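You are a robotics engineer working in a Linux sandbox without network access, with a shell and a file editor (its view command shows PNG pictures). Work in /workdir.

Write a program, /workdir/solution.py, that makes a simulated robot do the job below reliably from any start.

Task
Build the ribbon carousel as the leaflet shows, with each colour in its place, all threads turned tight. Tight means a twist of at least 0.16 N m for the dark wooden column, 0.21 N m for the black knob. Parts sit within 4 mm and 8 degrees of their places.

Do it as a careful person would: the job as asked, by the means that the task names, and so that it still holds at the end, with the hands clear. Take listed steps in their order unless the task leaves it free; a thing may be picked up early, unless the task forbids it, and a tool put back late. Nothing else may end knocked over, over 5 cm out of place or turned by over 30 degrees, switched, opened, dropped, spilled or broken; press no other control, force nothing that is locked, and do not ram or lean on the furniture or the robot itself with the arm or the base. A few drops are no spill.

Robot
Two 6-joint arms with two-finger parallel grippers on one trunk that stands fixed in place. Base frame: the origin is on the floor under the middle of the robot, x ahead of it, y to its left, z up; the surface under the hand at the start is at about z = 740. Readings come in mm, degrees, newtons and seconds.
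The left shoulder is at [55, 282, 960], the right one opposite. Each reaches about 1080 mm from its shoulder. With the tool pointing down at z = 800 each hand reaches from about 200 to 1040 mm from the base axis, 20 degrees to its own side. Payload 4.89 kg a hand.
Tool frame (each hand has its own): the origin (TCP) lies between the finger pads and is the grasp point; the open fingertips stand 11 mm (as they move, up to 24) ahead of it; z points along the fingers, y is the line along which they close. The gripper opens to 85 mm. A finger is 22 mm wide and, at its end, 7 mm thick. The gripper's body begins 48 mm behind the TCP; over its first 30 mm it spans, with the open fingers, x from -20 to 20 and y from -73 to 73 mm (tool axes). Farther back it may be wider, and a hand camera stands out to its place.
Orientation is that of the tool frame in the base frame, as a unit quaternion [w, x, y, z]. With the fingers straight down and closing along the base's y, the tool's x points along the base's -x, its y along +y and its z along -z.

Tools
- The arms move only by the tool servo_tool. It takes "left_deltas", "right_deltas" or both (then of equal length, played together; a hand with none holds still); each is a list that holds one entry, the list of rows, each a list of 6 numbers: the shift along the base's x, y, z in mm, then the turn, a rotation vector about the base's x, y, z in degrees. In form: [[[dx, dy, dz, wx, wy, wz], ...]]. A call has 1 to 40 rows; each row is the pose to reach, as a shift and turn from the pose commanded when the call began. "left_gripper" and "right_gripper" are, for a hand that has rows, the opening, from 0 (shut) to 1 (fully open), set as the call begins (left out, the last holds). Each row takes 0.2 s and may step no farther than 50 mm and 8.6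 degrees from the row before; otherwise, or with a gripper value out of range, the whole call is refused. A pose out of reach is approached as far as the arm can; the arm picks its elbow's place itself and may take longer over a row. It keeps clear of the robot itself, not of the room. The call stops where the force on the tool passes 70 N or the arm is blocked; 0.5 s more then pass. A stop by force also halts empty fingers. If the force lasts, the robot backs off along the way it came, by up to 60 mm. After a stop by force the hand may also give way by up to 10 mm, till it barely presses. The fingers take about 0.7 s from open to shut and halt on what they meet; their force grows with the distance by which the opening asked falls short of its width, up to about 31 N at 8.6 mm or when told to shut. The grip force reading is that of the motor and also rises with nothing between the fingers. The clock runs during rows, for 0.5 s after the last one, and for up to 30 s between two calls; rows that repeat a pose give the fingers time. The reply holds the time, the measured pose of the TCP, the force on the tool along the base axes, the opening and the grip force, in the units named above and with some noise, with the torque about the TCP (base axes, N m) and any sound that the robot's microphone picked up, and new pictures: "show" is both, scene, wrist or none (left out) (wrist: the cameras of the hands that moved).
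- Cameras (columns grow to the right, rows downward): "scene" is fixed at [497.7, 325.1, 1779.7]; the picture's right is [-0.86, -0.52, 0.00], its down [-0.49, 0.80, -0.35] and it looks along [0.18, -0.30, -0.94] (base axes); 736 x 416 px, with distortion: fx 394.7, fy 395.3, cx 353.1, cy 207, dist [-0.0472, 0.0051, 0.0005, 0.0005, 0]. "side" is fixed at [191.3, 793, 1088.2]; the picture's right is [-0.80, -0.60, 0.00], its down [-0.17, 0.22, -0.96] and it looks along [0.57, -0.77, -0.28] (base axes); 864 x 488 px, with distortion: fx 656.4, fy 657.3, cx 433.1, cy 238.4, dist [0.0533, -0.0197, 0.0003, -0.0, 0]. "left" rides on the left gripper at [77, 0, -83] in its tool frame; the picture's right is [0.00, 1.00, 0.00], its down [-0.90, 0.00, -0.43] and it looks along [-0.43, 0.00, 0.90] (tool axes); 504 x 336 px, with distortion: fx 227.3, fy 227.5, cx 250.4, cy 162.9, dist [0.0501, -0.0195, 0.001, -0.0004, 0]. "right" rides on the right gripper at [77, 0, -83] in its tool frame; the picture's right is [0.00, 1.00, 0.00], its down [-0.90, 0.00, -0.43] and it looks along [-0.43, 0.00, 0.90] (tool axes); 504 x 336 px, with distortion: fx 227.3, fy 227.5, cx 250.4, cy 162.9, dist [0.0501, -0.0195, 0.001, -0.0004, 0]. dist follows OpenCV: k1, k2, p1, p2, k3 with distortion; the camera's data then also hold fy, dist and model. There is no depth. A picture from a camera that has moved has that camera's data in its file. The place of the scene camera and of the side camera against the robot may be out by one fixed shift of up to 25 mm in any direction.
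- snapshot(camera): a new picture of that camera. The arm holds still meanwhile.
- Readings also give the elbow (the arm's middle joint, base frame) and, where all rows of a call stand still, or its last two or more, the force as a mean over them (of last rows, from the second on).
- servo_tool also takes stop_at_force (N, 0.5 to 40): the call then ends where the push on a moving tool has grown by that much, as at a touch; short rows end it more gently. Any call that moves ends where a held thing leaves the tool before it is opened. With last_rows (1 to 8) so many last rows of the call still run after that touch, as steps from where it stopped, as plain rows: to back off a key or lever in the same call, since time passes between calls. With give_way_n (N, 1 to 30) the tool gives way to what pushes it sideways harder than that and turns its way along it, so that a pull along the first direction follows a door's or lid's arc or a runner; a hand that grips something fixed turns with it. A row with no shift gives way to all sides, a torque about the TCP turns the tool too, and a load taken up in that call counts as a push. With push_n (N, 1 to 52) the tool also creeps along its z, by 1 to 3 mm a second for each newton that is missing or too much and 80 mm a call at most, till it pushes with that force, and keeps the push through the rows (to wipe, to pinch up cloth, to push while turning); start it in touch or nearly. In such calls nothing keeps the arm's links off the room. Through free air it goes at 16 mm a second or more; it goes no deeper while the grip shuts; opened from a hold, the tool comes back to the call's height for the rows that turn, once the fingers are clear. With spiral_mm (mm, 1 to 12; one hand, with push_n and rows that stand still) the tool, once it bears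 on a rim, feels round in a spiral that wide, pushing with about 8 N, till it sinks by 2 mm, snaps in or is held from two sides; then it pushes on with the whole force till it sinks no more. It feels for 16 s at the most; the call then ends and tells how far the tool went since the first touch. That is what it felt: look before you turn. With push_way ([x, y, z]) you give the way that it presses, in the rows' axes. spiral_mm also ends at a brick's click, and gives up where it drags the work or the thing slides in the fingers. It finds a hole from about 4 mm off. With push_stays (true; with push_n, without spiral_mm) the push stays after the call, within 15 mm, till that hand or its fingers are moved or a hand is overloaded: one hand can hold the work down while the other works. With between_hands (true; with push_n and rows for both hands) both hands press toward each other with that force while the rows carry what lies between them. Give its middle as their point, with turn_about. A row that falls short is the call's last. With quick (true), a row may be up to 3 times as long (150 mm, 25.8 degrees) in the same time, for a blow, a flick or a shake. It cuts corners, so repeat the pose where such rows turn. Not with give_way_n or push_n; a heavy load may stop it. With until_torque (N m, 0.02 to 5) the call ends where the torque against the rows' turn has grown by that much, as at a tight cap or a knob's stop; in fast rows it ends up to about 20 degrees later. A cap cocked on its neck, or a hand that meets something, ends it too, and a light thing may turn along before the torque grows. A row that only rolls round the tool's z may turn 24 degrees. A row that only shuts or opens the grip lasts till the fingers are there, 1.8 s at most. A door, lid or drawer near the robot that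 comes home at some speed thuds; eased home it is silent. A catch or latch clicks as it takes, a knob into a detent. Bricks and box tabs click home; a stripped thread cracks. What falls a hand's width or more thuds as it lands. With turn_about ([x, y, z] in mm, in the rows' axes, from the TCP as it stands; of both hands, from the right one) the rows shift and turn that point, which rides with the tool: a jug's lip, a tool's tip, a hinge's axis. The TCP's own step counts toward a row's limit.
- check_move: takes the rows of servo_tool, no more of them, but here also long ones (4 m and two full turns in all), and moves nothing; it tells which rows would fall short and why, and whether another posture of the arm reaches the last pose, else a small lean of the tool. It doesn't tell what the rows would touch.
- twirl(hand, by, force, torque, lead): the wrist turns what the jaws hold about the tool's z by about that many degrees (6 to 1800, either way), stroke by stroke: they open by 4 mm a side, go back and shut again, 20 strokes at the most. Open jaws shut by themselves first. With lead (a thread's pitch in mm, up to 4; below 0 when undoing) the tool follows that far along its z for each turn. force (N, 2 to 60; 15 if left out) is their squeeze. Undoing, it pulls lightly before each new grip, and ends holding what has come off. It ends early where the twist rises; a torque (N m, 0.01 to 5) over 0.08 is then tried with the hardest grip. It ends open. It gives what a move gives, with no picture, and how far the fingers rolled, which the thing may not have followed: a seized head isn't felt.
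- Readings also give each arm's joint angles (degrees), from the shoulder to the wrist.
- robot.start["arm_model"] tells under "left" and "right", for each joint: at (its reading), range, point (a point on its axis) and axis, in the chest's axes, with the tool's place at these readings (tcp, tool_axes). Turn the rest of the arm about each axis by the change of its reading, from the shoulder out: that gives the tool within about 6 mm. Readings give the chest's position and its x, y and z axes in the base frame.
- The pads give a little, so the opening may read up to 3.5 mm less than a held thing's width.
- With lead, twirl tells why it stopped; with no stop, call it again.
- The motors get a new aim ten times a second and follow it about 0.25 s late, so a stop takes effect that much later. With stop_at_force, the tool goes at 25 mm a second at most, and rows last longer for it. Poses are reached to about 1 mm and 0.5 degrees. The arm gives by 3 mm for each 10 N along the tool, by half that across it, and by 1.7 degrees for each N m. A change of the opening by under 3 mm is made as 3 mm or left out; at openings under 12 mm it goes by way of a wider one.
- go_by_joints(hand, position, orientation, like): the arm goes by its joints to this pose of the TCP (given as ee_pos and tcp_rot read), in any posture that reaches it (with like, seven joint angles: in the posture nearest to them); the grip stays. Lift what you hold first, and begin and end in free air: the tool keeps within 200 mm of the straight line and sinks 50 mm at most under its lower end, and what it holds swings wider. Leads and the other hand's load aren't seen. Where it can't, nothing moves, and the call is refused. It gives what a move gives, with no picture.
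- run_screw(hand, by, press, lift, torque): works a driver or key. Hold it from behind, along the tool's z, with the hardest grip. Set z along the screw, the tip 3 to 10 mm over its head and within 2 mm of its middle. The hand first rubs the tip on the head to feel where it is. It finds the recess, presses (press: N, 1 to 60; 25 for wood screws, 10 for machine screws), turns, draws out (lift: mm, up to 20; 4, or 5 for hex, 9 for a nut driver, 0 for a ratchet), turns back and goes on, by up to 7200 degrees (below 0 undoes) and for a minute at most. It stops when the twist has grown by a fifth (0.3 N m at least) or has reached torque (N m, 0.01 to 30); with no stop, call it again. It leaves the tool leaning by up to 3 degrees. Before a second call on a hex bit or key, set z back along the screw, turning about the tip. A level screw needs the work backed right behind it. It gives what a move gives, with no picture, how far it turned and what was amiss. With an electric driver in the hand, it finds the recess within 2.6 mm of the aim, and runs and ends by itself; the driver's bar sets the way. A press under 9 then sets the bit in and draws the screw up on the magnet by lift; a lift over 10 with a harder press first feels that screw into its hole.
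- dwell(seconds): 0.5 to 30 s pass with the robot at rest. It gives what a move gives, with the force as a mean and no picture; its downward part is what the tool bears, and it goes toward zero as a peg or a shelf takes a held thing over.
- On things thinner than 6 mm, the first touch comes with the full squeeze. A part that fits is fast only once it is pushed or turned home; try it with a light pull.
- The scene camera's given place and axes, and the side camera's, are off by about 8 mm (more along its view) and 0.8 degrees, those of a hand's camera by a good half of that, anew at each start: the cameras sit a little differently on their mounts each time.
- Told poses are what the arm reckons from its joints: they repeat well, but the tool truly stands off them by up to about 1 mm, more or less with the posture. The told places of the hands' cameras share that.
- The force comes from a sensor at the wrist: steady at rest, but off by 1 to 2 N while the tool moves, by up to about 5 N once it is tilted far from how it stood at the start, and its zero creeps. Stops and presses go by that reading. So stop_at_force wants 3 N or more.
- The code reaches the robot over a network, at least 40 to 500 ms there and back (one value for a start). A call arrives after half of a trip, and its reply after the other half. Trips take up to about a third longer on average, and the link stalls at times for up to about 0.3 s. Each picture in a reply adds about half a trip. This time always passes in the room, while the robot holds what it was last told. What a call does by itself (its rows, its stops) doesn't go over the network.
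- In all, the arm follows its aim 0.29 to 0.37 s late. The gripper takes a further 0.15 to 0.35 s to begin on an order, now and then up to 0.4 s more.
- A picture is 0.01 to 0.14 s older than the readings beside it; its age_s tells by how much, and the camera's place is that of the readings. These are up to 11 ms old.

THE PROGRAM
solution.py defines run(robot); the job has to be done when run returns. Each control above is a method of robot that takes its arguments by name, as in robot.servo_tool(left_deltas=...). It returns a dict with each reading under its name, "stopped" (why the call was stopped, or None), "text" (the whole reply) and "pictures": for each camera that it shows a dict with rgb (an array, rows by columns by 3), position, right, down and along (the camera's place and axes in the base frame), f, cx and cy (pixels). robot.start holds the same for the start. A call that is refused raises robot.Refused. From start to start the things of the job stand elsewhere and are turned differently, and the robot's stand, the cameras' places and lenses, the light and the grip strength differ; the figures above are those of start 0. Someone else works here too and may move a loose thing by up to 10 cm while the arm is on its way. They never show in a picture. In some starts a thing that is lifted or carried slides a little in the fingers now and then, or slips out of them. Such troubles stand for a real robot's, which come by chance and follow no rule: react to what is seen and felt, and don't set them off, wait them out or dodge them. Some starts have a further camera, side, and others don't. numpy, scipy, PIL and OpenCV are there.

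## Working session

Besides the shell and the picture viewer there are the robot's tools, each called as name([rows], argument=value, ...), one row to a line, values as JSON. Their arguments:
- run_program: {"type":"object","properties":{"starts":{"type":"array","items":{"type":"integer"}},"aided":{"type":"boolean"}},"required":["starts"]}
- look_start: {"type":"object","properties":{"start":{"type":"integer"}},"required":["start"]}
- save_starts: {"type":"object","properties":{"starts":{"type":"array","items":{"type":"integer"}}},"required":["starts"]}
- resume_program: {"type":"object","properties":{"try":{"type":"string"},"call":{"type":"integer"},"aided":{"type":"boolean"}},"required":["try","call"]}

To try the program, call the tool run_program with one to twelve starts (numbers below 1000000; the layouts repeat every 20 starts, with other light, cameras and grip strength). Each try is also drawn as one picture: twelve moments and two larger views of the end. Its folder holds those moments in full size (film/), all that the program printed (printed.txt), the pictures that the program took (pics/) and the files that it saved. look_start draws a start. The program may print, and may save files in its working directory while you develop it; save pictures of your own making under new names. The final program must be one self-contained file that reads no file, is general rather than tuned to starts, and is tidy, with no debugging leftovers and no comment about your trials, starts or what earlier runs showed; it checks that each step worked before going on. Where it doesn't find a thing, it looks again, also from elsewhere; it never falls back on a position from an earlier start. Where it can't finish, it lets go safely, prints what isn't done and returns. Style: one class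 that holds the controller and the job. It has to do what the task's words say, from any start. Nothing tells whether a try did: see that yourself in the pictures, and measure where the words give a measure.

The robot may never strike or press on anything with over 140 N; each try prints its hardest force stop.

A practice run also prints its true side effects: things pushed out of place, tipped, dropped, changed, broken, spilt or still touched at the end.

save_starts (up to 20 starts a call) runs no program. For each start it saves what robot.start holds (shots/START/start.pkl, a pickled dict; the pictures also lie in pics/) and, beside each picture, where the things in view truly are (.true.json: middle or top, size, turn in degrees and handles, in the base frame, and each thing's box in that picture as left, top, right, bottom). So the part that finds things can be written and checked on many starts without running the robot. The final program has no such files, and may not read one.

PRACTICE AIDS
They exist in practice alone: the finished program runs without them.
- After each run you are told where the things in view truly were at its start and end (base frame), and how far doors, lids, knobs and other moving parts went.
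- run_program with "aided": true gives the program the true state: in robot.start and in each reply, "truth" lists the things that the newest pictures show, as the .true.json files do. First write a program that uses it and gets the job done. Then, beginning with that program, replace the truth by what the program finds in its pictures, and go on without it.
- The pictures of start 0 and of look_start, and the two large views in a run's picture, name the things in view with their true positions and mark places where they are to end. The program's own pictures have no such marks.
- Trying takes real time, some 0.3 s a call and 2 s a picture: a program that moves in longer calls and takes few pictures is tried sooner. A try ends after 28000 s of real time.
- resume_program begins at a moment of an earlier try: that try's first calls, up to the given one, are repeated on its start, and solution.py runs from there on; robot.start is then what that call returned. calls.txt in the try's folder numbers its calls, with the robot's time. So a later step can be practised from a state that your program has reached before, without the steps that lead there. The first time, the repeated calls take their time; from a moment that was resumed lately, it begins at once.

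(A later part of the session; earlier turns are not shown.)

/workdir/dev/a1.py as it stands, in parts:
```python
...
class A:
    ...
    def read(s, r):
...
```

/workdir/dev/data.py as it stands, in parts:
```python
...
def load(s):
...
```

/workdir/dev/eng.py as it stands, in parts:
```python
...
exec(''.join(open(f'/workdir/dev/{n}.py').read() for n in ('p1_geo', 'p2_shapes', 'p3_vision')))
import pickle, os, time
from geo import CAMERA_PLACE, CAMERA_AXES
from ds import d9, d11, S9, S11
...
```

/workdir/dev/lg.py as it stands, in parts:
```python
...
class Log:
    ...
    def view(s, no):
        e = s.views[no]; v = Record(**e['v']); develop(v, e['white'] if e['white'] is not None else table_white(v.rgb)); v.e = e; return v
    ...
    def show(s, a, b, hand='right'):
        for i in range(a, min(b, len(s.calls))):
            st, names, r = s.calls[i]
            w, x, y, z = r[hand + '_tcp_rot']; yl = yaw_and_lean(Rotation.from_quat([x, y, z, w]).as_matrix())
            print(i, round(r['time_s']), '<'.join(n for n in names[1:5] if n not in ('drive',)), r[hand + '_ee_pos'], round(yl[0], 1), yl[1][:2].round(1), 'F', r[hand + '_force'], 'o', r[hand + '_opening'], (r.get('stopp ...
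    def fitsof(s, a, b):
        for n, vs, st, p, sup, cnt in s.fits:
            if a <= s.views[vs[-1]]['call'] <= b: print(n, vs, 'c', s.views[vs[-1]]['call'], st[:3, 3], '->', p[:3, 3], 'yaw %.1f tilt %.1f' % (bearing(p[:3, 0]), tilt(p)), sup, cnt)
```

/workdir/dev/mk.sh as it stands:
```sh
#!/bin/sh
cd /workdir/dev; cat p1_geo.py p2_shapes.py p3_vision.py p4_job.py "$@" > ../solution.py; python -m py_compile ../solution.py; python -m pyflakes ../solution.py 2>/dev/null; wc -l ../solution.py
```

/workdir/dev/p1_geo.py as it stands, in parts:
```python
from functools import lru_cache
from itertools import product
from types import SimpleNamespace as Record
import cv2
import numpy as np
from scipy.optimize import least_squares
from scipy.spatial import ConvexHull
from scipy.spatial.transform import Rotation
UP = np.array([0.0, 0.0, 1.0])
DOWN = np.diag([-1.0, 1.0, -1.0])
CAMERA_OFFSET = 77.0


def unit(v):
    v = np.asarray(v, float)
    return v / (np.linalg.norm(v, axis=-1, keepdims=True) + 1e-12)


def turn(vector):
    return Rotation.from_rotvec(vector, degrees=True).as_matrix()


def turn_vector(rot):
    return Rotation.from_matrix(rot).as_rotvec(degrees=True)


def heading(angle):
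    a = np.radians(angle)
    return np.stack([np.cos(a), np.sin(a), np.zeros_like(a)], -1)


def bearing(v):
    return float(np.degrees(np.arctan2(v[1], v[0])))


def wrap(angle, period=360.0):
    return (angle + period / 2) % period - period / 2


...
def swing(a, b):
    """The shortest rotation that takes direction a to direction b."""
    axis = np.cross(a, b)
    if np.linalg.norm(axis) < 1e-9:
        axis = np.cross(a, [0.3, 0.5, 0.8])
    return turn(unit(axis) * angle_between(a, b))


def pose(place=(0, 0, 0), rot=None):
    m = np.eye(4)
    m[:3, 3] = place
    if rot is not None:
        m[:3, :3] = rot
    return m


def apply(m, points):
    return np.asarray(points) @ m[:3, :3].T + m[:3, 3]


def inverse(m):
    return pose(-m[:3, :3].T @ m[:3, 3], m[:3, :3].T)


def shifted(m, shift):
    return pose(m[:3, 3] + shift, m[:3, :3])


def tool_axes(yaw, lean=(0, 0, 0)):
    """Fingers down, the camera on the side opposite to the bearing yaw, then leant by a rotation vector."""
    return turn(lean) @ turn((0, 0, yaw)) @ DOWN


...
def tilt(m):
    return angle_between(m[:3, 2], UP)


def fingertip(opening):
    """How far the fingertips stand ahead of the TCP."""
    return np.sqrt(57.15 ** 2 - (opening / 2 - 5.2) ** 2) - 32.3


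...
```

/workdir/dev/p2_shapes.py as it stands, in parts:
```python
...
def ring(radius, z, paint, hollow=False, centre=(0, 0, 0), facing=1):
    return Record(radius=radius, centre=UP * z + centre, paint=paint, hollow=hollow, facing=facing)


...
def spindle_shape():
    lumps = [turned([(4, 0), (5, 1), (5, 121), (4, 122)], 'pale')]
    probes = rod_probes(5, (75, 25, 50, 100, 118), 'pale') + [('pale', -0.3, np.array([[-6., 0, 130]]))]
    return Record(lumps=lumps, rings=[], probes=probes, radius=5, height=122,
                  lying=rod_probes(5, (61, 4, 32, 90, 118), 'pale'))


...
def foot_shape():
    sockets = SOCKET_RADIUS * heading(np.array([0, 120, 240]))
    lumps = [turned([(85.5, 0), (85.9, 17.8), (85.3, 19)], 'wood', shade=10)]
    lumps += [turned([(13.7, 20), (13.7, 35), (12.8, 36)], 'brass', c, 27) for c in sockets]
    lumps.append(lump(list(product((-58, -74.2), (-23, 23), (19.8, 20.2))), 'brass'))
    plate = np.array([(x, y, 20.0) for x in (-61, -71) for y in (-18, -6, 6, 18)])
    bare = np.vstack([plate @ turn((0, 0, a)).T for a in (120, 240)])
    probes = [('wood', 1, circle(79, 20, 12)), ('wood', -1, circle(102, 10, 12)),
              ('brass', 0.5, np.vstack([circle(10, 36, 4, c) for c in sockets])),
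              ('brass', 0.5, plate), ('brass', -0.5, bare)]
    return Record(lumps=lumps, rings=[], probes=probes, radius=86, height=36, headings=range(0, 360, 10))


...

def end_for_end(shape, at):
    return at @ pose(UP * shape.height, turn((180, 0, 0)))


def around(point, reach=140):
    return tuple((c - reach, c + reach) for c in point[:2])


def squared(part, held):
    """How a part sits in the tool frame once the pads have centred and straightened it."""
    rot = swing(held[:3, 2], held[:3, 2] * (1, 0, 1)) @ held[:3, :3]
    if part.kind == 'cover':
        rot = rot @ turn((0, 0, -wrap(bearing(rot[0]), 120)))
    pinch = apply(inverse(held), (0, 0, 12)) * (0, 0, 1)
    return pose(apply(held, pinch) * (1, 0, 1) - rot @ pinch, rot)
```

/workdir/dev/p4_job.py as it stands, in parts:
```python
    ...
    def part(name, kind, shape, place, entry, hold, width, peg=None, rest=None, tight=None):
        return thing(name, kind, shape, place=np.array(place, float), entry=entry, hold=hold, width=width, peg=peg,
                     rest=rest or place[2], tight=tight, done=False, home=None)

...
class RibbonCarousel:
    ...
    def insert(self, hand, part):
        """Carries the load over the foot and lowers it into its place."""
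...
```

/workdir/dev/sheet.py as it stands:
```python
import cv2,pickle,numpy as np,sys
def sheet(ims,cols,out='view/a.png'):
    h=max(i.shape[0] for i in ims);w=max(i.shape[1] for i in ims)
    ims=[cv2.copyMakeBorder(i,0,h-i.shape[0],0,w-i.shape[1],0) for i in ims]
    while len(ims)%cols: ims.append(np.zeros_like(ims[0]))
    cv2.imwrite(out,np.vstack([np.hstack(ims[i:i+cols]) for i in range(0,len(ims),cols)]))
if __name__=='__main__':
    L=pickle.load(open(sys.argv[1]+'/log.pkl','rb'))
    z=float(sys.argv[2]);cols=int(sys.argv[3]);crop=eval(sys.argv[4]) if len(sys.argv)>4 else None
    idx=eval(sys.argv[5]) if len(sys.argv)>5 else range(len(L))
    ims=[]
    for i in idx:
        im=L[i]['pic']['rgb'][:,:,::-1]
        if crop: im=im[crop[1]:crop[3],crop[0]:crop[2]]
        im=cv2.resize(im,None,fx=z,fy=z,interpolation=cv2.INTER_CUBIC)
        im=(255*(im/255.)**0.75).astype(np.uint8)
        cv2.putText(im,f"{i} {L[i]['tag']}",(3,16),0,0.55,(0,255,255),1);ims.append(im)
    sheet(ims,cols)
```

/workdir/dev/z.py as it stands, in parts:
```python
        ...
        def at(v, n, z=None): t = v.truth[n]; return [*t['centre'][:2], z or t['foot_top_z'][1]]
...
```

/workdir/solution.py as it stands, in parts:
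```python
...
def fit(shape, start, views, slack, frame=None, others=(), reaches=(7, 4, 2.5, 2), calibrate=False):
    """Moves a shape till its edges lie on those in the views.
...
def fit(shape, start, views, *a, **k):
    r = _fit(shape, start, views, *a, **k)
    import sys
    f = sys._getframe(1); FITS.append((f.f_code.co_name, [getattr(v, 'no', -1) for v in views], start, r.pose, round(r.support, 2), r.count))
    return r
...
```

```bash
cd /workdir/dev && python - <<'EOF'
from lg import *
L = Log('012_start52')
L.show(576, 600)
L.fitsof(582, 600)
for c in (582, 587, 600): print([ (t['name'], t['centre'], t['yaw'], t['tilt'], t['foot_top_z']) for t in L.calls[c][2]['truth'] if 'cover' in t['name'] or 'foot' in t['name']])
EOF
```

```text
576 839 go<travel<insert<mount [611.1, 78.7, 911.6] 95.3 [-0.2 -0.1] F [-1.4, 0.1, 0.0] o 26.0 
577 840 stay<look<look<insert [611.0, 78.6, 911.5] 95.3 [-0.2 -0. ] F [-1.2, -0.1, 0.2] o 26.0 
578 842 go<reach<lower<lower [611.1, 78.5, 906.1] 94.7 [-0.2 -0. ] F [-1.5, 0.3, -0.6] o 26.0 
579 843 go<reach<lower<lower [610.3, 79.0, 906.8] 95.3 [ 0.3 -0.4] F [-1.3, 0.5, -0.6] o 26.0 
580 844 go<reach<lower<lower [611.3, 78.3, 906.8] 95.3 [-0.2 -0. ] F [-1.0, 0.4, -0.7] o 26.0 
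581 848 feel<feel<lower<lower [610.8, 78.2, 882.9] 95.3 [-0.2 -0. ] F [-1.3, 0.8, 0.6] o 26.0 stopped in row 20 (right hand): the force on the t
582 850 stay<back_out<mount<mount [610.9, 78.2, 882.9] 95.3 [-0.2 -0. ] F [-1.6, 0.5, 0.4] o 37.6 
583 851 go<back_out<mount<mount [610.5, 77.8, 923.1] 95.3 [-0.2 -0. ] F [-1.4, 0.7, -0.7] o 37.6 
584 852 go<travel<look_down<confirm [610.3, 81.0, 949.5] 95.3 [-0.2 -0. ] F [-1.1, 0.6, -0.8] o 37.6 
585 853 stay<look<look<look_down [610.3, 81.0, 949.4] 95.3 [-0.2 -0. ] F [-1.3, 0.7, -0.2] o 37.6 
586 854 go<travel<look_down<confirm [560.9, 75.8, 949.8] 95.3 [-0.1 -0.1] F [-0.8, 0.1, -0.1] o 37.6 
587 855 stay<look<look<look_down [560.8, 76.0, 950.3] 95.3 [-0.2 -0. ] F [-1.1, 0.2, 0.3] o 37.6 
588 859 go<travel<survey<hunt [519.7, -300.6, 1059.9] -0.2 [ 0.4 14.5] F [-1.3, 0.1, -0.3] o 84.8 
589 860 stay<look<look<survey [520.1, -300.3, 1059.5] -0.1 [ 0.1 14.6] F [-1.3, 0.5, -0.9] o 84.8 
590 861 go<travel<survey<hunt [679.7, -299.2, 1060.1] -0.1 [ 0.1 15.3] F [-1.1, 0.7, -0.7] o 84.8 
591 862 stay<look<look<survey [680.0, -299.6, 1060.6] -0.1 [ 0.1 15.2] F [-1.3, 0.5, -0.6] o 84.8 
592 864 go<travel<survey<hunt [829.9, -300.1, 1060.7] -0.1 [ 0.1 14.9] F [-1.1, 0.4, -0.4] o 84.8 
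593 865 stay<look<look<survey [829.5, -300.3, 1059.4] -0.1 [ 0.1 15.1] F [-1.3, -0.1, -0.3] o 84.8 
594 868 go<travel<survey<hunt [520.7, -39.7, 1060.1] -0.2 [-0.1 15.1] F [-1.1, -0.5, -1.0] o 84.8 
595 869 stay<look<look<survey [520.8, -40.0, 1059.9] -0.1 [-0.1 15.1] F [-1.1, -0.5, -0.3] o 84.8 
596 870 go<travel<survey<hunt [679.3, -40.5, 1060.9] -0.1 [-0.1 15.1] F [-1.4, 0.0, -1.0] o 84.8 
597 871 stay<look<look<survey [680.1, -40.0, 1060.8] 0.3 [-0.2 15.1] F [-1.2, 0.2, -0.7] o 84.8 
598 873 go<travel<survey<hunt [749.7, -40.8, 1060.1] -0.0 [ 0.  14.7] F [-1.2, 0.4, 0.2] o 84.8 
599 875 go<travel<survey<hunt [520.3, -299.7, 1059.9] 0.1 [ 0.3 14.9] F [-0.9, 0.6, -0.7] o 84.8 
fit_foot [122] c 585 [613.44  48.54 740.42] -> [612.83  48.22 741.24] yaw -87.2 tilt 0.0 0.49 125
fit_foot [122] c 585 [620.44  34.54 740.  ] -> [620.47  37.32 740.81] yaw -85.6 tilt 0.0 0.14 114
fit_foot [122] c 585 [620.44  34.54 740.  ] -> [624.08  36.17 740.81] yaw -38.9 tilt 0.0 0.2 98
confirm [122] c 585 [613.44  48.54 862.49] -> [612.95  48.24 861.75] yaw -84.3 tilt 0.7 0.18 240
fit_foot [123] c 587 [613.44  48.54 740.42] -> [612.92  47.72 741.24] yaw -84.2 tilt 0.0 0.57 106
fit_foot [123] c 587 [648.44  27.54 740.  ] -> [648.79  24.43 740.81] yaw -84.6 tilt 0.0 0.17 82
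fit_foot [123] c 587 [648.44  27.54 740.  ] -> [648.64  24.21 740.81] yaw -29.4 tilt 0.0 0.2 108
confirm [123] c 587 [612.92  47.72 857.65] -> [612.93  47.49 856.26] yaw -82.2 tilt 0.5 0.17 210
refine [124, 125, 126] c 593 [566. -19. 756.] -> [563.7  -16.18 756.45] yaw 98.7 tilt 5.8 0.22 280
refine [124, 125, 126] c 593 [664. -12. 756.] -> [664.57 -10.28 757.28] yaw 86.7 tilt 2.6 0.21 321
refine [124, 125, 126] c 593 [944.  86. 756.] -> [945.65  85.16 755.93] yaw 34.5 tilt 1.8 0.23 131
refine [124, 125, 126] c 593 [945.76  85.26 755.93] -> [945.54  84.92 755.49] yaw 34.9 tilt 0.0 0.23 130
refine [124, 125, 126] c 593 [601. 121. 756.] -> [602.67 118.77 755.36] yaw 26.2 tilt 2.4 0.26 38
refine [124, 125, 126] c 593 [602.74 118.95 755.36] -> [602.78 118.18 754.75] yaw 26.8 tilt 0.0 0.31 35
[('carousel foot', [614.0, 48.0, 758.0], -175.0, 0, [740.0, 776.0]), ('three-armed cover', [612.0, 62.0, 869.0], 5.0, 0, [864.0, 873.0])]
[('carousel foot', [614.0, 48.0, 758.0], -175.0, 0, [740.0, 776.0]), ('three-armed cover', [612.0, 62.0, 869.0], 5.0, 0, [864.0, 873.0])]
[('carousel foot', [614.0, 48.0, 758.0], -175.0, 0, [740.0, 776.0]), ('three-armed cover', [612.0, 62.0, 869.0], 5.0, 0, [864.0, 873.0])]
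```

```bash
cd /workdir/dev && sed -n 105,130p a1.py | cut -c1-200; python - <<'EOF'
from lg import *
L = Log('012_start52')
for c in (592, 596, 598): print({k: v for k, v in L.calls[c][2].items() if k != 'truth' and not k.startswith('left')})
L = Log('012_start46')
print(open('/workdir/runs/012_start46/events.txt').read()[-700:])
n = len(L.calls)
L.show(n - 8, n - 3, 'left')
print({k: v for k, v in L.calls[n - 7][2].items() if k != 'truth' and not k.startswith('right')})
s = pickle.load(open('/workdir/shots/0/start.pkl', 'rb')); print(s['arm_model'])
EOF
sed -n 599,600p ../runs/012_start52/calls.txt | cut -c1-300
```

```text
    def dropped(s, h, n):
        s.drive(h, [np.zeros(6)] * 5); s.refresh(); s.held = None
        print('  DROPPED', n, s.T[n]); s.drive(h, [np.zeros(6)], grip=85)
        p = s.at(n); s.travel(h, pose([p[0] + 30, p[1], 940], upright(0))); s.snap(h, n + ' dropped')
    def place(s, h, n, target, yaw, z_touch, z_end, width, z=1000, release=None):
        s.stage = n + ' carry'
        R = upright(yaw)
        p = target()
        s.travel(h, pose([*(p - R[:, 0] * 45)[:2], z], R), z); s.snap(h, n + ' target')
        if abs(h.opening - width) > 3: s.dropped(h, n); return False
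        rel = s.rel[0] * [1, 0, 0] if n != 'cover' and abs(s.rel[0][0]) > 1.5 else np.zeros(3)
        p = target() - R @ rel
        s.go(h, pose([*p[:2], z], R)); s.exact(h, pose([*p[:2], z_touch + 10], R)); s.snap(h, n + ' over')
        if abs(h.opening - width) > 3: s.dropped(h, n); return False
        s.stage = n + ' insert'
        r = s.go(h, pose([*p[:2], z_end - 3], R), step=8, stop_at_force=4)
        z1 = h.tool[2, 3]
        if z1 > z_end + 4:
            r = s.drive(h, [np.zeros(6)] * 3, push_n=5, spiral_mm=4)
            z2 = h.tool[2, 3]
            if z2 > z_end + 4: s.go(h, shifted(h.tool, UP * (z_end - 2 - z2)), step=8, stop_at_force=4)
            print('  spiral', n, 'touch', round(z1 - z_touch, 1), 'then', round(z2 - z_end, 1), round(h.tool[2, 3] - z_end, 1), (h.tool[:2, 3] - p[:2]).round(1))
        print(n, 't', s.r['time_s'], 'end', round(h.tool[2, 3] - z_end, 1), h.force)
        s.held = None
        if release: s.leave(h, n, release)
        return True
{'stopped': None, 'time_s': 863.7, 'right_ee_pos': [829.9, -300.1, 1060.7], 'right_tcp_rot': [-0.13, 0.001, 0.992, 0.001], 'right_force': [-1.1, 0.4, -0.4], 'right_wrist_torque': [-0.04, -0.15, 0.01], 'right_opening': 84.8, 'right_finger_force': 0.1, 'right_joint angles': [-1.0, 63.3, 0.0, 1.1, 49.5, 90.1, -0.9], 'right_elbow': [440.0, -419.9, 1151.1], "right joints allow a turn about the tool's z of": [170.0, -170.0], 'chest position': [-0.0, 0.3, 960.1], 'chest axes': [[1.0, 0.0, 0.0002], [0.0, 1.0, -0.0002], [-0.0002, 0.0002, 1.0]]}
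{'stopped': None, 'time_s': 870.5, 'right_ee_pos': [679.3, -40.5, 1060.9], 'right_tcp_rot': [-0.131, 0.001, 0.991, -0.001], 'right_force': [-1.4, 0.0, -1.0], 'right_wrist_torque': [0.0, -0.17, 0.0], 'right_opening': 84.8, 'right_finger_force': 0.0, 'right_joint angles': [19.2, 41.7, 0.0, 42.1, 69.5, 85.1, 18.7], 'right_elbow': [324.9, -320.0, 1277.1], "right joints allow a turn about the tool's z of": [150.0, -190.0], 'chest position': [-0.0, 0.1, 960.1], 'chest axes': [[1.0, 0.0, 0.0003], [0.0, 1.0, 0.0], [-0.0003, 0.0, 1.0]]}
{'stopped': None, 'time_s': 872.9, 'right_ee_pos': [749.7, -40.8, 1060.1], 'right_tcp_rot': [-0.128, 0.0, 0.992, 0.0], 'right_force': [-1.2, 0.4, 0.2], 'right_wrist_torque': [-0.07, -0.17, 0.01], 'right_opening': 84.8, 'right_finger_force': 0.0, 'right_joint angles': [17.6, 62.7, 0.0, 2.8, 51.4, 85.6, 17.0], 'right_elbow': [418.1, -299.1, 1155.1], 'right hand out of reach, approached as far as the arm can': 'row 2 (row 2: joint 3 at its end (1 is at the shoulder); short by 5.0 mm and 0.0 degrees)', "right joints allow a turn about the tool's z of": [150.0, -190.0], 'chest position': [-0.0, 0.1, 960.1], 'chest axes': [[1.0, 0.0, 0.0002], [0.0, 1.0, 0.0], [-0.0002, 0.0, 1.0]]}
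back spindle: lower True aim-seat [0. 0.] short -0.01 held [ 1.49  0.14 55.2 ] 0.65
 347 c178 left spindle: lower True aim-seat [0. 0.] short 0.01 held [-0.21  0.08 55.8 ] 0.25
 394 c207 right spindle: lower True aim-seat [0. 0.] short -0.1 held [-0.6 -0.  55.2] 0.23
 435 c233 blue spool: TROUBLE the left hand did not get where it should
 439 c236 blue spool: TROUBLE the left hand did not get where it should
 443 c239 blue spool: TROUBLE the left hand did not get where it should
 446 c242 blue spool: TROUBLE the left hand did not get where it should
 450 c245 blue spool: TROUBLE the left hand did not get where it should
 454 c248 blue spool: TROUBLE the left hand did not get where it should

242 446 go<travel<look_down<peg_tip [818.1, -35.2, 993.9] -2.1 [-0.5 -0.9] F [-0.1, -1.2, 0.0] o 47.9 
243 447 go<travel<look_down<look_at_foot [816.9, -35.0, 996.0] -2.1 [-0.5 -0.8] F [0.0, -0.8, -0.3] o 47.9 
244 448 stay<look<look<look_down [817.1, -34.9, 995.7] -2.1 [-0.5 -0.9] F [0.0, -0.7, -0.3] o 47.9 
245 450 go<travel<look_down<peg_tip [818.1, -35.0, 993.5] -2.1 [-0.5 -0.9] F [0.3, -0.3, -0.6] o 47.9 
246 451 go<travel<look_down<look_at_foot [817.5, -35.5, 995.1] -2.1 [-0.5 -0.9] F [0.5, -1.7, -0.3] o 47.9 
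{'stopped': None, 'time_s': 447.4, 'left_ee_pos': [816.9, -35.0, 996.0], 'left_tcp_rot': [0.007, 0.018, 1.0, -0.004], 'left_force': [0.0, -0.8, -0.3], 'left_wrist_torque': [0.11, -0.04, 0.0], 'left_opening': 47.9, 'left_finger_force': 30.1, 'left_joint angles': [22.3, 69.6, 0.0, 1.2, 71.8, 89.9, 20.2], 'left_elbow': [425.9, 262.8, 1108.0], 'left hand out of reach, approached as far as the arm can': 'row 1 (row 1: joint 3 at its end (1 is at the shoulder); short by 5.0 mm and 1.0 degrees)', "left joints allow a turn about the tool's z of": [190.0, -150.0], 'chest position': [-0.1, -0.1, 960.0], 'chest axes': [[1.0, 0.0, 0.0], [0.0, 1.0, 0.0], [0.0, 0.0, 1.0]]}
{'left': {'at': [2.03, -0.16, 0.0, 106.29, 106.19, 89.96, 2.01], 'range': [[-170.0, 170.0], [-95.0, 112.0], [0.0, 0.0], [2.0, 164.0], [-66.0, 273.0], [-170.0, 170.0], [-175.0, 175.0]], 'point': [[60.0, 420.0, 0.0], [55.1, 282.1, 0.0], [55.1, 282.1, 0.0], [58.6, 413.0, 425.0], [434.9, 399.7, 316.1], [430.4, 272.8, 316.1], [530.5, 269.2, 216.2]], 'axis': [[0.0, 0.0, -1.0], [0.0354, 0.9994, 0.0], [0.0, 0.0, 0.0], [0.0354, 0.9994, 0.0], [-0.0354, -0.9994, 0.0], [0.9994, -0.0354, 0.0011], [-0.0011, 0.0007, 1.0]], 'slides': [False, False, False, False, False, False, False], 'tcp': [530.6, 269.1, 74.2], 'tool_axes': [[-1.0, 0.0004, -0.0011], [0.0004, 1.0, -0.0007], [0.0011, -0.0007, -1.0]]}, 'right': {'at': [8.31, 7.81, 0.0, 91.79, 99.64, 89.98, 8.33], 'range': [[-170.0, 170.0], [-95.0, 112.0], [0.0, 0.0], [2.0, 164.0], [-66.0, 273.0], [-170.0, 170.0], [-175.0, 175.0]], 'point': [[60.0, -420.0, 0.0], [40.1, -283.4, 0.0], [40.1, -283.4, 0.0], [116.1, -404.7, 421.1], [498.6, -348.9, 355.7], [480.2, -223.2, 355.7], [579.3, -208.7, 255.8]], 'axis': [[0.0, 0.0, 1.0], [-0.1445, 0.9895, 0.0], [0.0, 0.0, 0.0], [-0.1445, 0.9895, 0.0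], [0.1445, -0.9895, 0.0], [-0.9895, -0.1445, -0.0007], [0.0006, 0.0004, -1.0]], 'slides': [False, False, False, False, False, False, False], 'tcp': [579.3, -208.7, 113.7], 'tool_axes': [[-1.0, 0.0004, -0.0006], [0.0004, 1.0, 0.0004], [0.0006, 0.0004, -1.0]]}}
599 875.4 s servo_tool
600 876.2 s servo_tool
```

```bash
cd /workdir/dev && ls ../shots/0 ../shots/0/pics | head -20; python - <<'EOF'
import json, glob, pickle, numpy as np
from eng import heading
for s in range(20):
    T = {}
    for f in glob.glob(f'/workdir/shots/{s}/**/*.true.json', recursive=True):
        d = json.load(open(f)); 
        for t in (d if isinstance(d, list) else d.get('things', [])): T[t['name']] = t
    st = pickle.load(open(f'/workdir/shots/{s}/start.pkl', 'rb'))
    f = T['carousel foot']; c = np.array(f['centre'][:2])
    socks = [c + 54 * heading(f['yaw'] + 90 + b)[:2] for b in (0, 120, -120)]
    dl = [np.linalg.norm(p - (60, 420)) for p in socks]; dr = [np.linalg.norm(p - (60, -420)) for p in socks]
    sp = [np.array(t['centre'][:2]) for n, t in T.items() if 'spool' in n]
    ot = [np.array(t['centre'][:2]) for n, t in T.items() if any(k in n for k in ('spindle', 'column', 'cover', 'knob')) and 'hold' not in n]
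    print(s, c, 'L', np.round(dl), 'R', np.round(dr), 'spools maxL %d minL %d' % (max(np.linalg.norm(p - (60, 420)) for p in sp), min(np.linalg.norm(p - (60, 420)) for p in sp)), 'others maxR %d' % max(np.linalg.norm(p - (60, -420)) for p in ot), st['chest position'], st['arm_model']['left']['point'][0])
print(list(T))
EOF
```

```text
../shots/0:
pics
start.pkl

../shots/0/pics:
000_left.json
000_left.png
000_left.true.json
000_right.json
000_right.png
000_right.true.json
000_scene.json
000_scene.png
000_scene.true.json
000_side.json
000_side.png
000_side.true.json
0 [711.  71.] L [787. 694. 738.] R [859. 825. 766.] spools maxL 752 minL 471 others maxR 779 [-0.0, -0.1, 959.9] [60.0, 420.0, 0.0]
1 [702. -10.] L [826. 757. 738.] R [775. 802. 710.] spools maxL 748 minL 515 others maxR 760 [0.2, 0.0, 959.9] [60.0, 420.0, 0.0]
2 [663.  -1.] L [690. 783. 736.] R [692. 729. 785.] spools maxL 702 minL 421 others maxR 721 [-0.1, 0.1, 960.1] [60.0, 420.0, 0.0]
3 [602.  80.] L [642. 594. 687.] R [790. 700. 726.] spools maxL 704 minL 488 others maxR 709 [0.1, -0.1, 959.9] [60.0, 420.0, 0.0]
4 [651.  14.] L [667. 727. 760.] R [737. 686. 779.] spools maxL 747 minL 481 others maxR 764 [0.0, -0.0, 960.0] [60.0, 420.0, 0.0]
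5 [651.  91.] L [705. 622. 705.] R [835. 764. 748.] spools maxL 710 minL 446 others maxR 722 [-0.2, -0.0, 959.8] [60.0, 420.0, 0.0]
6 [791. -35.] L [835. 836. 915.] R [853. 772. 855.] spools maxL 870 minL 603 others maxR 795 [0.0, -0.0, 959.9] [60.0, 420.0, 0.0]
7 [712. -48.] L [757. 802. 851.] R [760. 701. 794.] spools maxL 722 minL 418 others maxR 693 [-0.0, -0.1, 960.0] [60.0, 420.0, 0.0]
8 [776.  83.] L [842. 749. 786.] R [918. 884. 825.] spools maxL 784 minL 588 others maxR 829 [0.2, -0.1, 959.9] [60.0, 420.0, 0.0]
9 [553.  93.] L [552. 584. 643.] R [740. 657. 740.] spools maxL 657 minL 370 others maxR 680 [0.1, 0.3, 959.9] [60.0, 420.0, 0.0]
10 [733. -63.] L [787. 822. 879.] R [775. 711. 803.] spools maxL 724 minL 436 others maxR 698 [-0.1, 0.0, 959.8] [60.0, 420.0, 0.0]
11 [678.  82.] L [758. 672. 687.] R [825. 824. 742.] spools maxL 746 minL 513 others maxR 772 [-0.0, 0.2, 960.1] [60.0, 420.0, 0.0]
12 [615.  48.] L [703. 689. 615.] R [696. 780. 705.] spools maxL 709 minL 456 others maxR 715 [-0.0, -0.2, 960.1] [60.0, 420.0, 0.0]
13 [664. 100.] L [715. 709. 630.] R [768. 851. 775.] spools maxL 759 minL 487 others maxR 783 [0.0, -0.2, 959.9] [60.0, 420.0, 0.0]
14 [601.  81.] L [649. 588. 681.] R [791. 707. 717.] spools maxL 686 minL 432 others maxR 738 [0.1, -0.0, 960.0] [60.0, 420.0, 0.0]
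15 [574. 104.] L [550. 628. 636.] R [729. 692. 784.] spools maxL 660 minL 383 others maxR 677 [0.1, 0.0, 960.1] [60.0, 420.0, 0.0]
16 [773. -17.] L [882. 841. 788.] R [817. 868. 775.] spools maxL 810 minL 523 others maxR 818 [-0.1, -0.1, 959.9] [60.0, 420.0, 0.0]
17 [598.  76.] L [585. 668. 666.] R [718. 696. 784.] spools maxL 717 minL 456 others maxR 717 [0.1, -0.1, 959.8] [60.0, 420.0, 0.0]
18 [699.  93.] L [771. 687. 699.] R [849. 847. 765.] spools maxL 693 minL 480 others maxR 732 [-0.0, 0.2, 959.8] [60.0, 420.0, 0.0]
19 [627.  50.] L [681. 723. 630.] R [686. 778. 748.] spools maxL 657 minL 387 others maxR 687 [0.1, -0.0, 960.0] [60.0, 420.0, 0.0]
['carousel foot', 'wooden spindle', 'purple ribbon spool', 'yellow ribbon spool', 'red ribbon spool', 'teal ribbon spool', 'pink ribbon spool', 'blue ribbon spool', 'orange ribbon spool', 'green ribbon spool', 'three-armed cover', 'dark wooden column', 'black knob', 'ribbon spool board']
```

```bash
cd /workdir && grep -h "spiral" runs/011_start*/printed.txt | awk '{print $2}' | sort | uniq -c; grep "spiral" runs/011_start*/printed.txt | sed 's/runs.011_//; s/.printed.txt//' | cut -c1-110 | head -50; grep -n "s.pick\|s.place" dev/a1.py | cut -c1-200
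```

```text
      4 cover
      1 green
      1 knob
      4 spindle0
      2 spindle1
      1 spindle2
start33:  spiral green touch -12.3 then 0.7 0.7 [-0.9 -1.9]
start35:  spiral spindle0 touch -2.0 then -0.5 -0.5 [-0.6 -1.5]
start36:  spiral spindle0 touch 0.1 then 0.0 0.0 [ 2. -1.]
start36:  spiral spindle1 touch -0.6 then -0.9 -0.9 [ 1.3 -1.9]
start36:  spiral spindle2 touch -1.6 then -0.7 -0.7 [1.  0.9]
start36:  spiral cover touch -5.0 then 7.2 6.6 [ 0.5 -0.4]
start36:  spiral knob touch 3.7 then 5.3 5.3 [ 0.5 -1.2]
start37:  spiral cover touch -12.2 then -3.6 -3.6 [-0.8  1.9]
start42:  spiral spindle0 touch -2.5 then -0.9 -0.9 [-7.1 -0.5]
start43:  spiral spindle1 touch -2.7 then -1.6 -1.6 [-0.6  0.9]
start43:  spiral cover touch -2.8 then 17.0 16.5 [ 1.7 -1.5]
start45:  spiral spindle0 touch -1.1 then -0.3 -0.3 [-0.3  0.7]
start45:  spiral cover touch -5.6 then -4.5 -4.5 [-0.2 -0.1]
161:            s.pick(R, 'column', 99, 50, 26)
162:            if s.place(R, 'column', lambda: s.at('foot'), 0, 776 + 99, 765 + 99, 26): break
166:                s.pick(R, f'spindle{i}', 120, 36, 10, z=1020)
167:                if s.place(R, f'spindle{i}', lambda: s.socket(b), 0, 776 + 120, 760 + 120, 10, z=1020, release=30): break
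177:                    s.pick(L, n, H + 7, 64, 47.5, z=985)
178:                    if s.place(L, n, tip, wrap(s.T['foot']['yaw'] + 90 + b, 180), 882 + H + 7, max(837, level[b] + H + 7), 47.5, z=985, release=58): break
183:            s.pick(R, 'cover', 21, 50, 26)
185:            if s.place(R, 'cover', lambda: s.at('foot') + 34 * heading(y), y, 885 + 21, 865 + 21, 26, release=40): break
187:            s.pick(R, 'knob', 31.5, 56, 32)
188:            if s.place(R, 'knob', lambda: s.at('foot'), 0, 885 + 31.5, 881 + 31.5, 32): break
```

```bash
cd /workdir && cp solution.py dev/last_dev_build.py
cat dev/p1_geo.py > solution.py; cat >> solution.py <<'EOF'


def run(robot):
    def rd(r):
        w, x, y, z = r['right_tcp_rot']
        return pose(r['right_ee_pos'], Rotation.from_quat([x, y, z, w]).as_matrix())
    aim = rd(robot.start); out = []
    def mv(tag, row, n=1, hold=0, **k):
        nonlocal aim
        row = np.array(row, float)
        rows = [(row * (i + 1) / n).tolist() for i in range(n)] + [row.tolist()] * hold
        r = robot.servo_tool(right_deltas=[rows], **k)
        aim = pose(aim[:3, 3] + row[:3], turn(row[3:]) @ aim[:3, :3]); m = rd(r)
        out.append('%s %s %s %s' % (tag, (m[:3, 3] - aim[:3, 3]).round(1), turn_vector(m[:3, :3] @ aim[:3, :3].T).round(2), np.round(r['right_joint angles'], 1)))
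    mv('big', (40, 100, -100, 0, 0, 20), 4)
    for i in range(2): mv('stay', np.zeros(6))
    for i in range(8): mv('x.3', (0.3, 0, 0, 0, 0, 0))
    for i in range(6): mv('-y.3', (0, -0.3, 0, 0, 0, 0))
    for i in range(8): mv('yaw.15', (0, 0, 0, 0, 0, 0.15))
    for i in range(6): mv('rx.15', (0, 0, 0, 0.15, 0, 0))
    for i in range(3): mv('down10', (0, 0, -10, 0, 0, 0), 5)
    for i in range(2): mv('up10', (0, 0, 10, 0, 0, 0), 2)
    mv('big', (-60, 50, 30, 0, 0, -50), 8)
    mv('big+hold', (60, -50, -30, 0, 0, 50), 8, 3)
    mv('big', (-60, 50, 30, 0, 0, -50), 8)
    for i in range(3): mv('feel10', (0, 0, -10, 0, 0, 0), 10, stop_at_force=4)
    open('out.txt', 'w').write('\n'.join(out))
EOF
```

```text
(no output)
```

run_program(starts=[0], aided=true)

```text
start 0: the program ran to its end; ended at 62 s after 42 calls; force stops 0; side effects: none; picture: runs/013_start0/film.png
truly, at the start (base frame, mm): carousel foot middle [711.0, 71.0, 758.0], turned -91.0 degrees; wooden spindle middle [579.0, -282.0, 807.0], turned -100.0 degrees; wooden spindle middle [653.0, -294.0, 807.0], turned -100.0 degrees; wooden spindle middle [727.0, -307.0, 807.0], turned -100.0 degrees; purple ribbon spool middle [637.0, 382.0, 767.0], turned -96.0 degrees; yellow ribbon spool middle [665.0, 467.0, 765.0], turned -40.0 degrees; red ribbon spool middle [705.0, 283.0, 761.0], turned -90.0 degrees; teal ribbon spool middle [529.0, 375.0, 758.0], turned -135.0 degrees; pink ribbon spool middle [780.0, 290.0, 756.0], turned -53.0 degrees; blue ribbon spool middle [742.0, 451.0, 761.0], turned -8.0 degrees; orange ribbon spool middle [810.0, 365.0, 760.0], turned -90.0 degrees; green ribbon spool middle [586.0, 232.0, 755.0], turned -35.0 degrees; three-armed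 cover middle [806.0, -193.0, 760.0], turned -100.0 degrees; dark wooden column middle [652.0, -213.0, 808.0], turned -100.0 degrees; black knob middle [578.0, -398.0, 752.0], turned 91.0 degrees; ribbon spool board middle [705.0, 365.0, 743.0], turned -90.0 degrees
truly, at the end (base frame, mm): carousel foot middle [711.0, 71.0, 758.0], turned -91.0 degrees; wooden spindle middle [579.0, -282.0, 807.0], turned -100.0 degrees; wooden spindle middle [653.0, -294.0, 807.0], turned -100.0 degrees; wooden spindle middle [727.0, -307.0, 807.0], turned -100.0 degrees; purple ribbon spool middle [637.0, 382.0, 767.0], turned -96.0 degrees; yellow ribbon spool middle [665.0, 467.0, 765.0], turned -40.0 degrees; red ribbon spool middle [705.0, 283.0, 761.0], turned -90.0 degrees; teal ribbon spool middle [529.0, 375.0, 758.0], turned -135.0 degrees; pink ribbon spool middle [780.0, 290.0, 756.0], turned -53.0 degrees; blue ribbon spool middle [742.0, 451.0, 761.0], turned -8.0 degrees; orange ribbon spool middle [810.0, 365.0, 760.0], turned -90.0 degrees; green ribbon spool middle [586.0, 232.0, 755.0], turned -35.0 degrees; three-armed cover middle [806.0, -193.0, 760.0], turned -100.0 degrees; dark wooden column middle [652.0, -213.0, 808.0], turned -100.0 degrees; black knob middle [578.0, -398.0, 752.0], turned 91.0 degrees; carousel parts board middle [712.0, -213.0, 751.0], turned -100.0 degrees
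```

```bash
cd /workdir && cat runs/013_start0/out.txt | tr -s ' '
```

```text
big [-0.6 0.7 0.1] [-0.21 -0.15 0.15] [ 17.1 22. 0. 88.7 110.7 90.2 -2.9]
stay [-0.7 0.3 0. ] [-0.07 -0.25 0.04] [ 17.1 21.9 0. 88.8 110.9 90.1 -2.9]
stay [-0.7 0.3 0. ] [-0.09 -0.13 0.04] [ 17.1 21.9 0. 88.8 110.9 90.1 -2.9]
x.3 [-1. 0.3 0. ] [-0.09 -0.13 0.04] [ 17.1 21.9 0. 88.8 110.9 90.1 -2.9]
x.3 [-0.2 0.8 0.3] [-0.09 -0.13 0.04] [ 17.1 22. 0. 88.6 110.8 90.1 -2.9]
x.3 [0. 0. 0.2] [-0.09 -0.13 0.04] [ 17. 22. 0. 88.6 110.8 90.1 -3. ]
x.3 [-0.3 0.1 0.2] [-0.09 -0.13 0.04] [ 17. 22. 0. 88.6 110.8 90.1 -3. ]
x.3 [-0.6 0.1 0.2] [-0.09 -0.13 0.04] [ 17. 22. 0. 88.6 110.8 90.1 -3. ]
x.3 [-0.1 0.5 0.2] [-0.09 -0.13 0.04] [ 17. 22.1 0. 88.4 110.7 90.1 -3. ]
x.3 [-0.4 0.5 0.2] [-0.09 -0.13 0.04] [ 17. 22.1 0. 88.5 110.8 90.1 -3. ]
x.3 [-0.7 0.5 0.2] [-0.09 -0.13 0.04] [ 17. 22.1 0. 88.5 110.8 90.1 -3. ]
-y.3 [-0.2 0. 0.3] [-0.09 -0.13 0.04] [ 16.9 22.1 0. 88.4 110.7 90.1 -3.1]
-y.3 [-0.2 0.3 0.3] [-0.09 -0.13 0.04] [ 16.9 22.2 0. 88.4 110.7 90.1 -3. ]
-y.3 [-0.2 0.6 0.3] [-0.09 -0.13 0.04] [ 16.9 22.2 0. 88.4 110.7 90.1 -3. ]
-y.3 [-0.2 0.9 0.3] [-0.09 -0.13 0.04] [ 16.9 22.2 0. 88.4 110.7 90.1 -3. ]
-y.3 [0.4 0.4 0.3] [-0.09 -0.13 0.04] [ 16.9 22.2 0. 88.4 110.7 90.1 -3.1]
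-y.3 [0.4 0.7 0.3] [-0.09 -0.13 0.04] [ 16.9 22.2 0. 88.4 110.7 90.1 -3.1]
yaw.15 [0.4 0.7 0.3] [-0.09 -0.13 -0.11] [ 16.9 22.2 0. 88.4 110.7 90.1 -3.1]
yaw.15 [0.4 0.7 0.3] [-0.09 -0.13 -0.26] [ 16.9 22.2 0. 88.4 110.7 90.1 -3.1]
yaw.15 [-0.3 -0. 0.2] [ 0.04 -0.23 0.06] [ 16.8 22. 0. 88.6 110.8 90.1 -3.7]
yaw.15 [-0.2 0.1 0.2] [ 0.04 -0.23 -0.09] [ 16.8 22. 0. 88.6 110.8 90.1 -3.7]
yaw.15 [-0.2 0.1 0.2] [ 0.04 -0.23 -0.24] [ 16.8 22. 0. 88.6 110.8 90.1 -3.7]
yaw.15 [-0.2 0.1 0.3] [ 0.04 -0.23 0.08] [ 16.8 22. 0. 88.6 110.8 90.1 -4.2]
yaw.15 [-0.2 0.1 0.3] [ 0.04 -0.23 -0.07] [ 16.8 22. 0. 88.6 110.8 90.1 -4.2]
yaw.15 [-0.2 0.1 0.3] [ 0.04 -0.23 -0.22] [ 16.8 22. 0. 88.6 110.8 90.1 -4.2]
rx.15 [-0.2 0.1 0.3] [-0.11 -0.23 -0.22] [ 16.8 22. 0. 88.6 110.8 90.1 -4.2]
rx.15 [-0.2 -0. 0.3] [ 0.15 0.08 -0.22] [ 16.6 22. 0. 88.6 110.6 89.6 -4.4]
rx.15 [-0.2 -0. 0.3] [ 0. 0.09 -0.22] [ 16.6 22. 0. 88.6 110.6 89.6 -4.4]
rx.15 [-0.2 -0. 0.3] [-0.15 0.09 -0.22] [ 16.6 22. 0. 88.6 110.6 89.6 -4.4]
rx.15 [-0.2 -0.1 0.1] [ 0.06 0.04 -0.22] [ 16.5 21.9 0. 88.9 111. 89.3 -4.5]
rx.15 [0.7 0.4 0.1] [-0.09 0.04 -0.22] [ 16.5 22. 0. 88.7 111. 89.2 -4.5]
down10 [0.3 0.3 0.1] [ 0.04 -0.05 -0.22] [ 16.5 22.4 0. 89.6 112.4 89.2 -4.5]
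down10 [0.2 0.6 0. ] [ 0.02 0.06 -0.22] [ 16.5 23. 0. 90.4 113.7 89.2 -4.5]
down10 [ 0.1 0.5 -0.1] [ 0.02 0.06 -0.22] [ 16.5 23.5 0. 91.3 115.1 89.2 -4.5]
up10 [0.1 0.2 0.1] [-0.07 -0.08 -0.22] [ 16.5 23. 0. 90.5 113.8 89.2 -4.5]
up10 [0. 0.3 0.2] [-0.07 -0.08 -0.22] [ 16.5 22.4 0. 89.7 112.4 89.2 -4.5]
big [-0.1 -0.1 -0.2] [ 0.2 0.02 -0.02] [ 22.9 17.6 0. 91.9 110.5 89.5 51.7]
big+hold [-0.1 0.5 -0.3] [ 0.31 -0.24 -0.34] [ 16.4 22.3 0. 89.9 112.7 89. -4.5]
big [0.2 0.2 0.2] [-0.11 -0.26 -0.16] [ 23. 17.6 0. 91.8 110.5 89.9 52. ]
feel10 [ 0.3 -0. -0.3] [-0.08 -0.15 -0.02] [ 23. 18.1 0. 92.8 111.9 89.9 51.8]
feel10 [ 0.4 0.2 -0.5] [-0.08 -0.15 -0.02] [ 23. 18.7 0. 93.7 113.3 89.9 51.8]
feel10 [-0.4 0.3 0.4] [-0.08 -0.15 -0.02] [ 23.1 19.1 0. 94.6 114.6 89.9 51.9]
```

```bash
cd /workdir/dev && cp p4_job.py old_p4_v1.py && python - <<'EOF'
import re
s = open('p1_geo.py').read()
s = s.replace("from itertools import product", "from itertools import combinations_with_replacement, product")
s = s.replace("import numpy as np\nfrom scipy.optimize import least_squares\n", "import numpy as np\nfrom numpy.linalg import inv, norm\n")
s = s.replace('''def inverse(m):
    return pose(-m[:3, :3].T @ m[:3, 3], m[:3, :3].T)


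''', '')
s = s.replace('''def tool_axes(yaw''', '''def spun(angle):
    return turn((0, 0, angle))


def tool_axes(yaw''')
s = s.replace("turn(lean) @ turn((0, 0, yaw)) @ DOWN", "turn(lean) @ spun(yaw) @ DOWN")
s = s.replace('''def fingertip(opening):''', '''def in_reach(hand, tool):
    """Whether the arm can take this pose with its elbow neither straight nor folded."""
    wrist = tool[:3, 3] - WRIST_LENGTH * tool[:3, 2] - hand.shoulder
    out = heading(bearing(wrist) + hand.side * np.degrees(np.arcsin(min(1, ARM_OFFSET / norm(wrist[:2])))))
    forearm_end = wrist - WRIST_LINK * unit(np.cross(tool[:3, 2], np.cross(UP, out)))
    return 250 < np.hypot(forearm_end @ out, forearm_end[2]) < ARM_LENGTH - 12


def brought_in_reach(hand, tool, pivot):
    """The pose, leant about a point toward the shoulder by as little as the arm needs."""
    axis = unit(np.cross(UP, hand.shoulder - pivot))
    poses = [pose(pivot, turn(lean * axis)) @ shifted(tool, -np.array(pivot)) for lean in range(0, 37, 3)]
    return next((m for m in poses if in_reach(hand, m)), poses[-1])


def fingertip(opening):''')
s = s.replace("CAMERA_OFFSET = 77.0\n", "CAMERA_OFFSET, PAD_OFFSET = 77.0, 12.0\nARM_LENGTH, ARM_OFFSET, WRIST_LINK, WRIST_LENGTH = 817.0, 133.3, 99.7, 242.0\n")
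s = s.replace("np.linalg.norm(", "norm(")
open('p1_geo.py', 'w').write(s)
for f in ('p2_shapes.py', 'p3_vision.py'):
    s = open(f).read()
    s = s.replace("np.linalg.norm(", "norm(").replace("inverse(", "inv(").replace("turn((0, 0, a))", "spun(a)")
    open(f, 'w').write(s)
s = open('p2_shapes.py').read()
s = s[:s.index("def end_for_end")] + '''def end_for_end(shape, at):
    return at @ pose(UP * shape.height, turn((180, 0, 0)))


def on_its_side(at):
    """The same pose of a round thing, rolled so that its y axis is level and its x axis points down."""
    return pose(at[:3, 3], spun(bearing(at[:3, 2])) @ turn((0, tilt(at), 0)))


def around(point, reach=140):
    return tuple((c - reach, c + reach) for c in point[:2])


def grip_on(part, spin, pitch):
    """The tool's pose in a part's frame. With pitch, the fingers slant away from the camera's side."""
    pinch = part.pinch if abs(pitch) < 90 else UP * part.shape.height / 2
    return pose(rot=spun(spin)) @ pose(pinch, tool_axes(0, (0, -pitch, 0))) @ pose(-PAD_OFFSET * UP)


def squared(part, held):
    """How a part sits in the tool frame once the pads have centred and straightened it."""
    rot = swing(held[:3, 2], held[:3, 2] * (1, 0, 1)) @ held[:3, :3]
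    if part.kind == 'cover':
        rot = rot @ spun(wrap(bearing(-rot[0]), 120))
    pinch = apply(inv(held), PAD_OFFSET * UP) * UP
    return pose(apply(held, pinch) * (1, 0, 1) - rot @ pinch, rot)
'''
s = s.replace("return Record(lumps=lumps, rings=[], probes=probes, radius=5,", "return Record(lumps=lumps, rings=[ring(4, 122, 'pale')], probes=probes, radius=5,")
open('p2_shapes.py', 'w').write(s)
s = open('eng.py').read()
s = s.replace("import pickle, os, time", "import pickle, os, time\ninverse = inv")
open('eng.py', 'w').write(s)
EOF
python - <<'EOF'
import sys; sys.path.insert(0, '/workdir/dev')
from lg import *
# knob truth when lying, reach model check
import json, glob
for s in (3, 7, 11, 19):
    for f in glob.glob(f'/workdir/shots/{s}/pics/000_scene.true.json'):
        d = json.load(open(f)); print(s, [{k: t[k] for k in ('centre', 'size', 'yaw', 'tilt', 'foot_top_z')} for t in (d if isinstance(d, list) else d['things']) if 'knob' in t['name']])
h = Record(shoulder=np.array([60, 420, 960.]), side=1)
for x in (800, 805, 810, 817): print(x, in_reach(h, pose((x, -35, 996), tool_axes(0))))
h = Record(shoulder=np.array([60, -420, 960.]), side=-1)
for x in (730, 740, 750): print(x, in_reach(h, pose((x, -41, 1060), tool_axes(0, (0, 15, 0)))))
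EOF
```

```text
3 [{'centre': [539.0, -127.0, 755.0], 'size': [32.0, 32.0, 25.0], 'yaw': -165.0, 'tilt': 19, 'foot_top_z': [738.0, 772.0]}]
7 [{'centre': [464.0, -451.0, 756.0], 'size': [32.0, 32.0, 25.0], 'yaw': -59.0, 'tilt': 90, 'foot_top_z': [734.0, 778.0]}]
11 [{'centre': [576.0, -64.0, 755.0], 'size': [32.0, 32.0, 25.0], 'yaw': -167.0, 'tilt': 90, 'foot_top_z': [733.0, 778.0]}]
19 [{'centre': [434.0, -316.0, 755.0], 'size': [32.0, 32.0, 25.0], 'yaw': 93.0, 'tilt': 90, 'foot_top_z': [733.0, 778.0]}]
800 False
805 False
810 False
817 False
730 True
740 False
750 False
```

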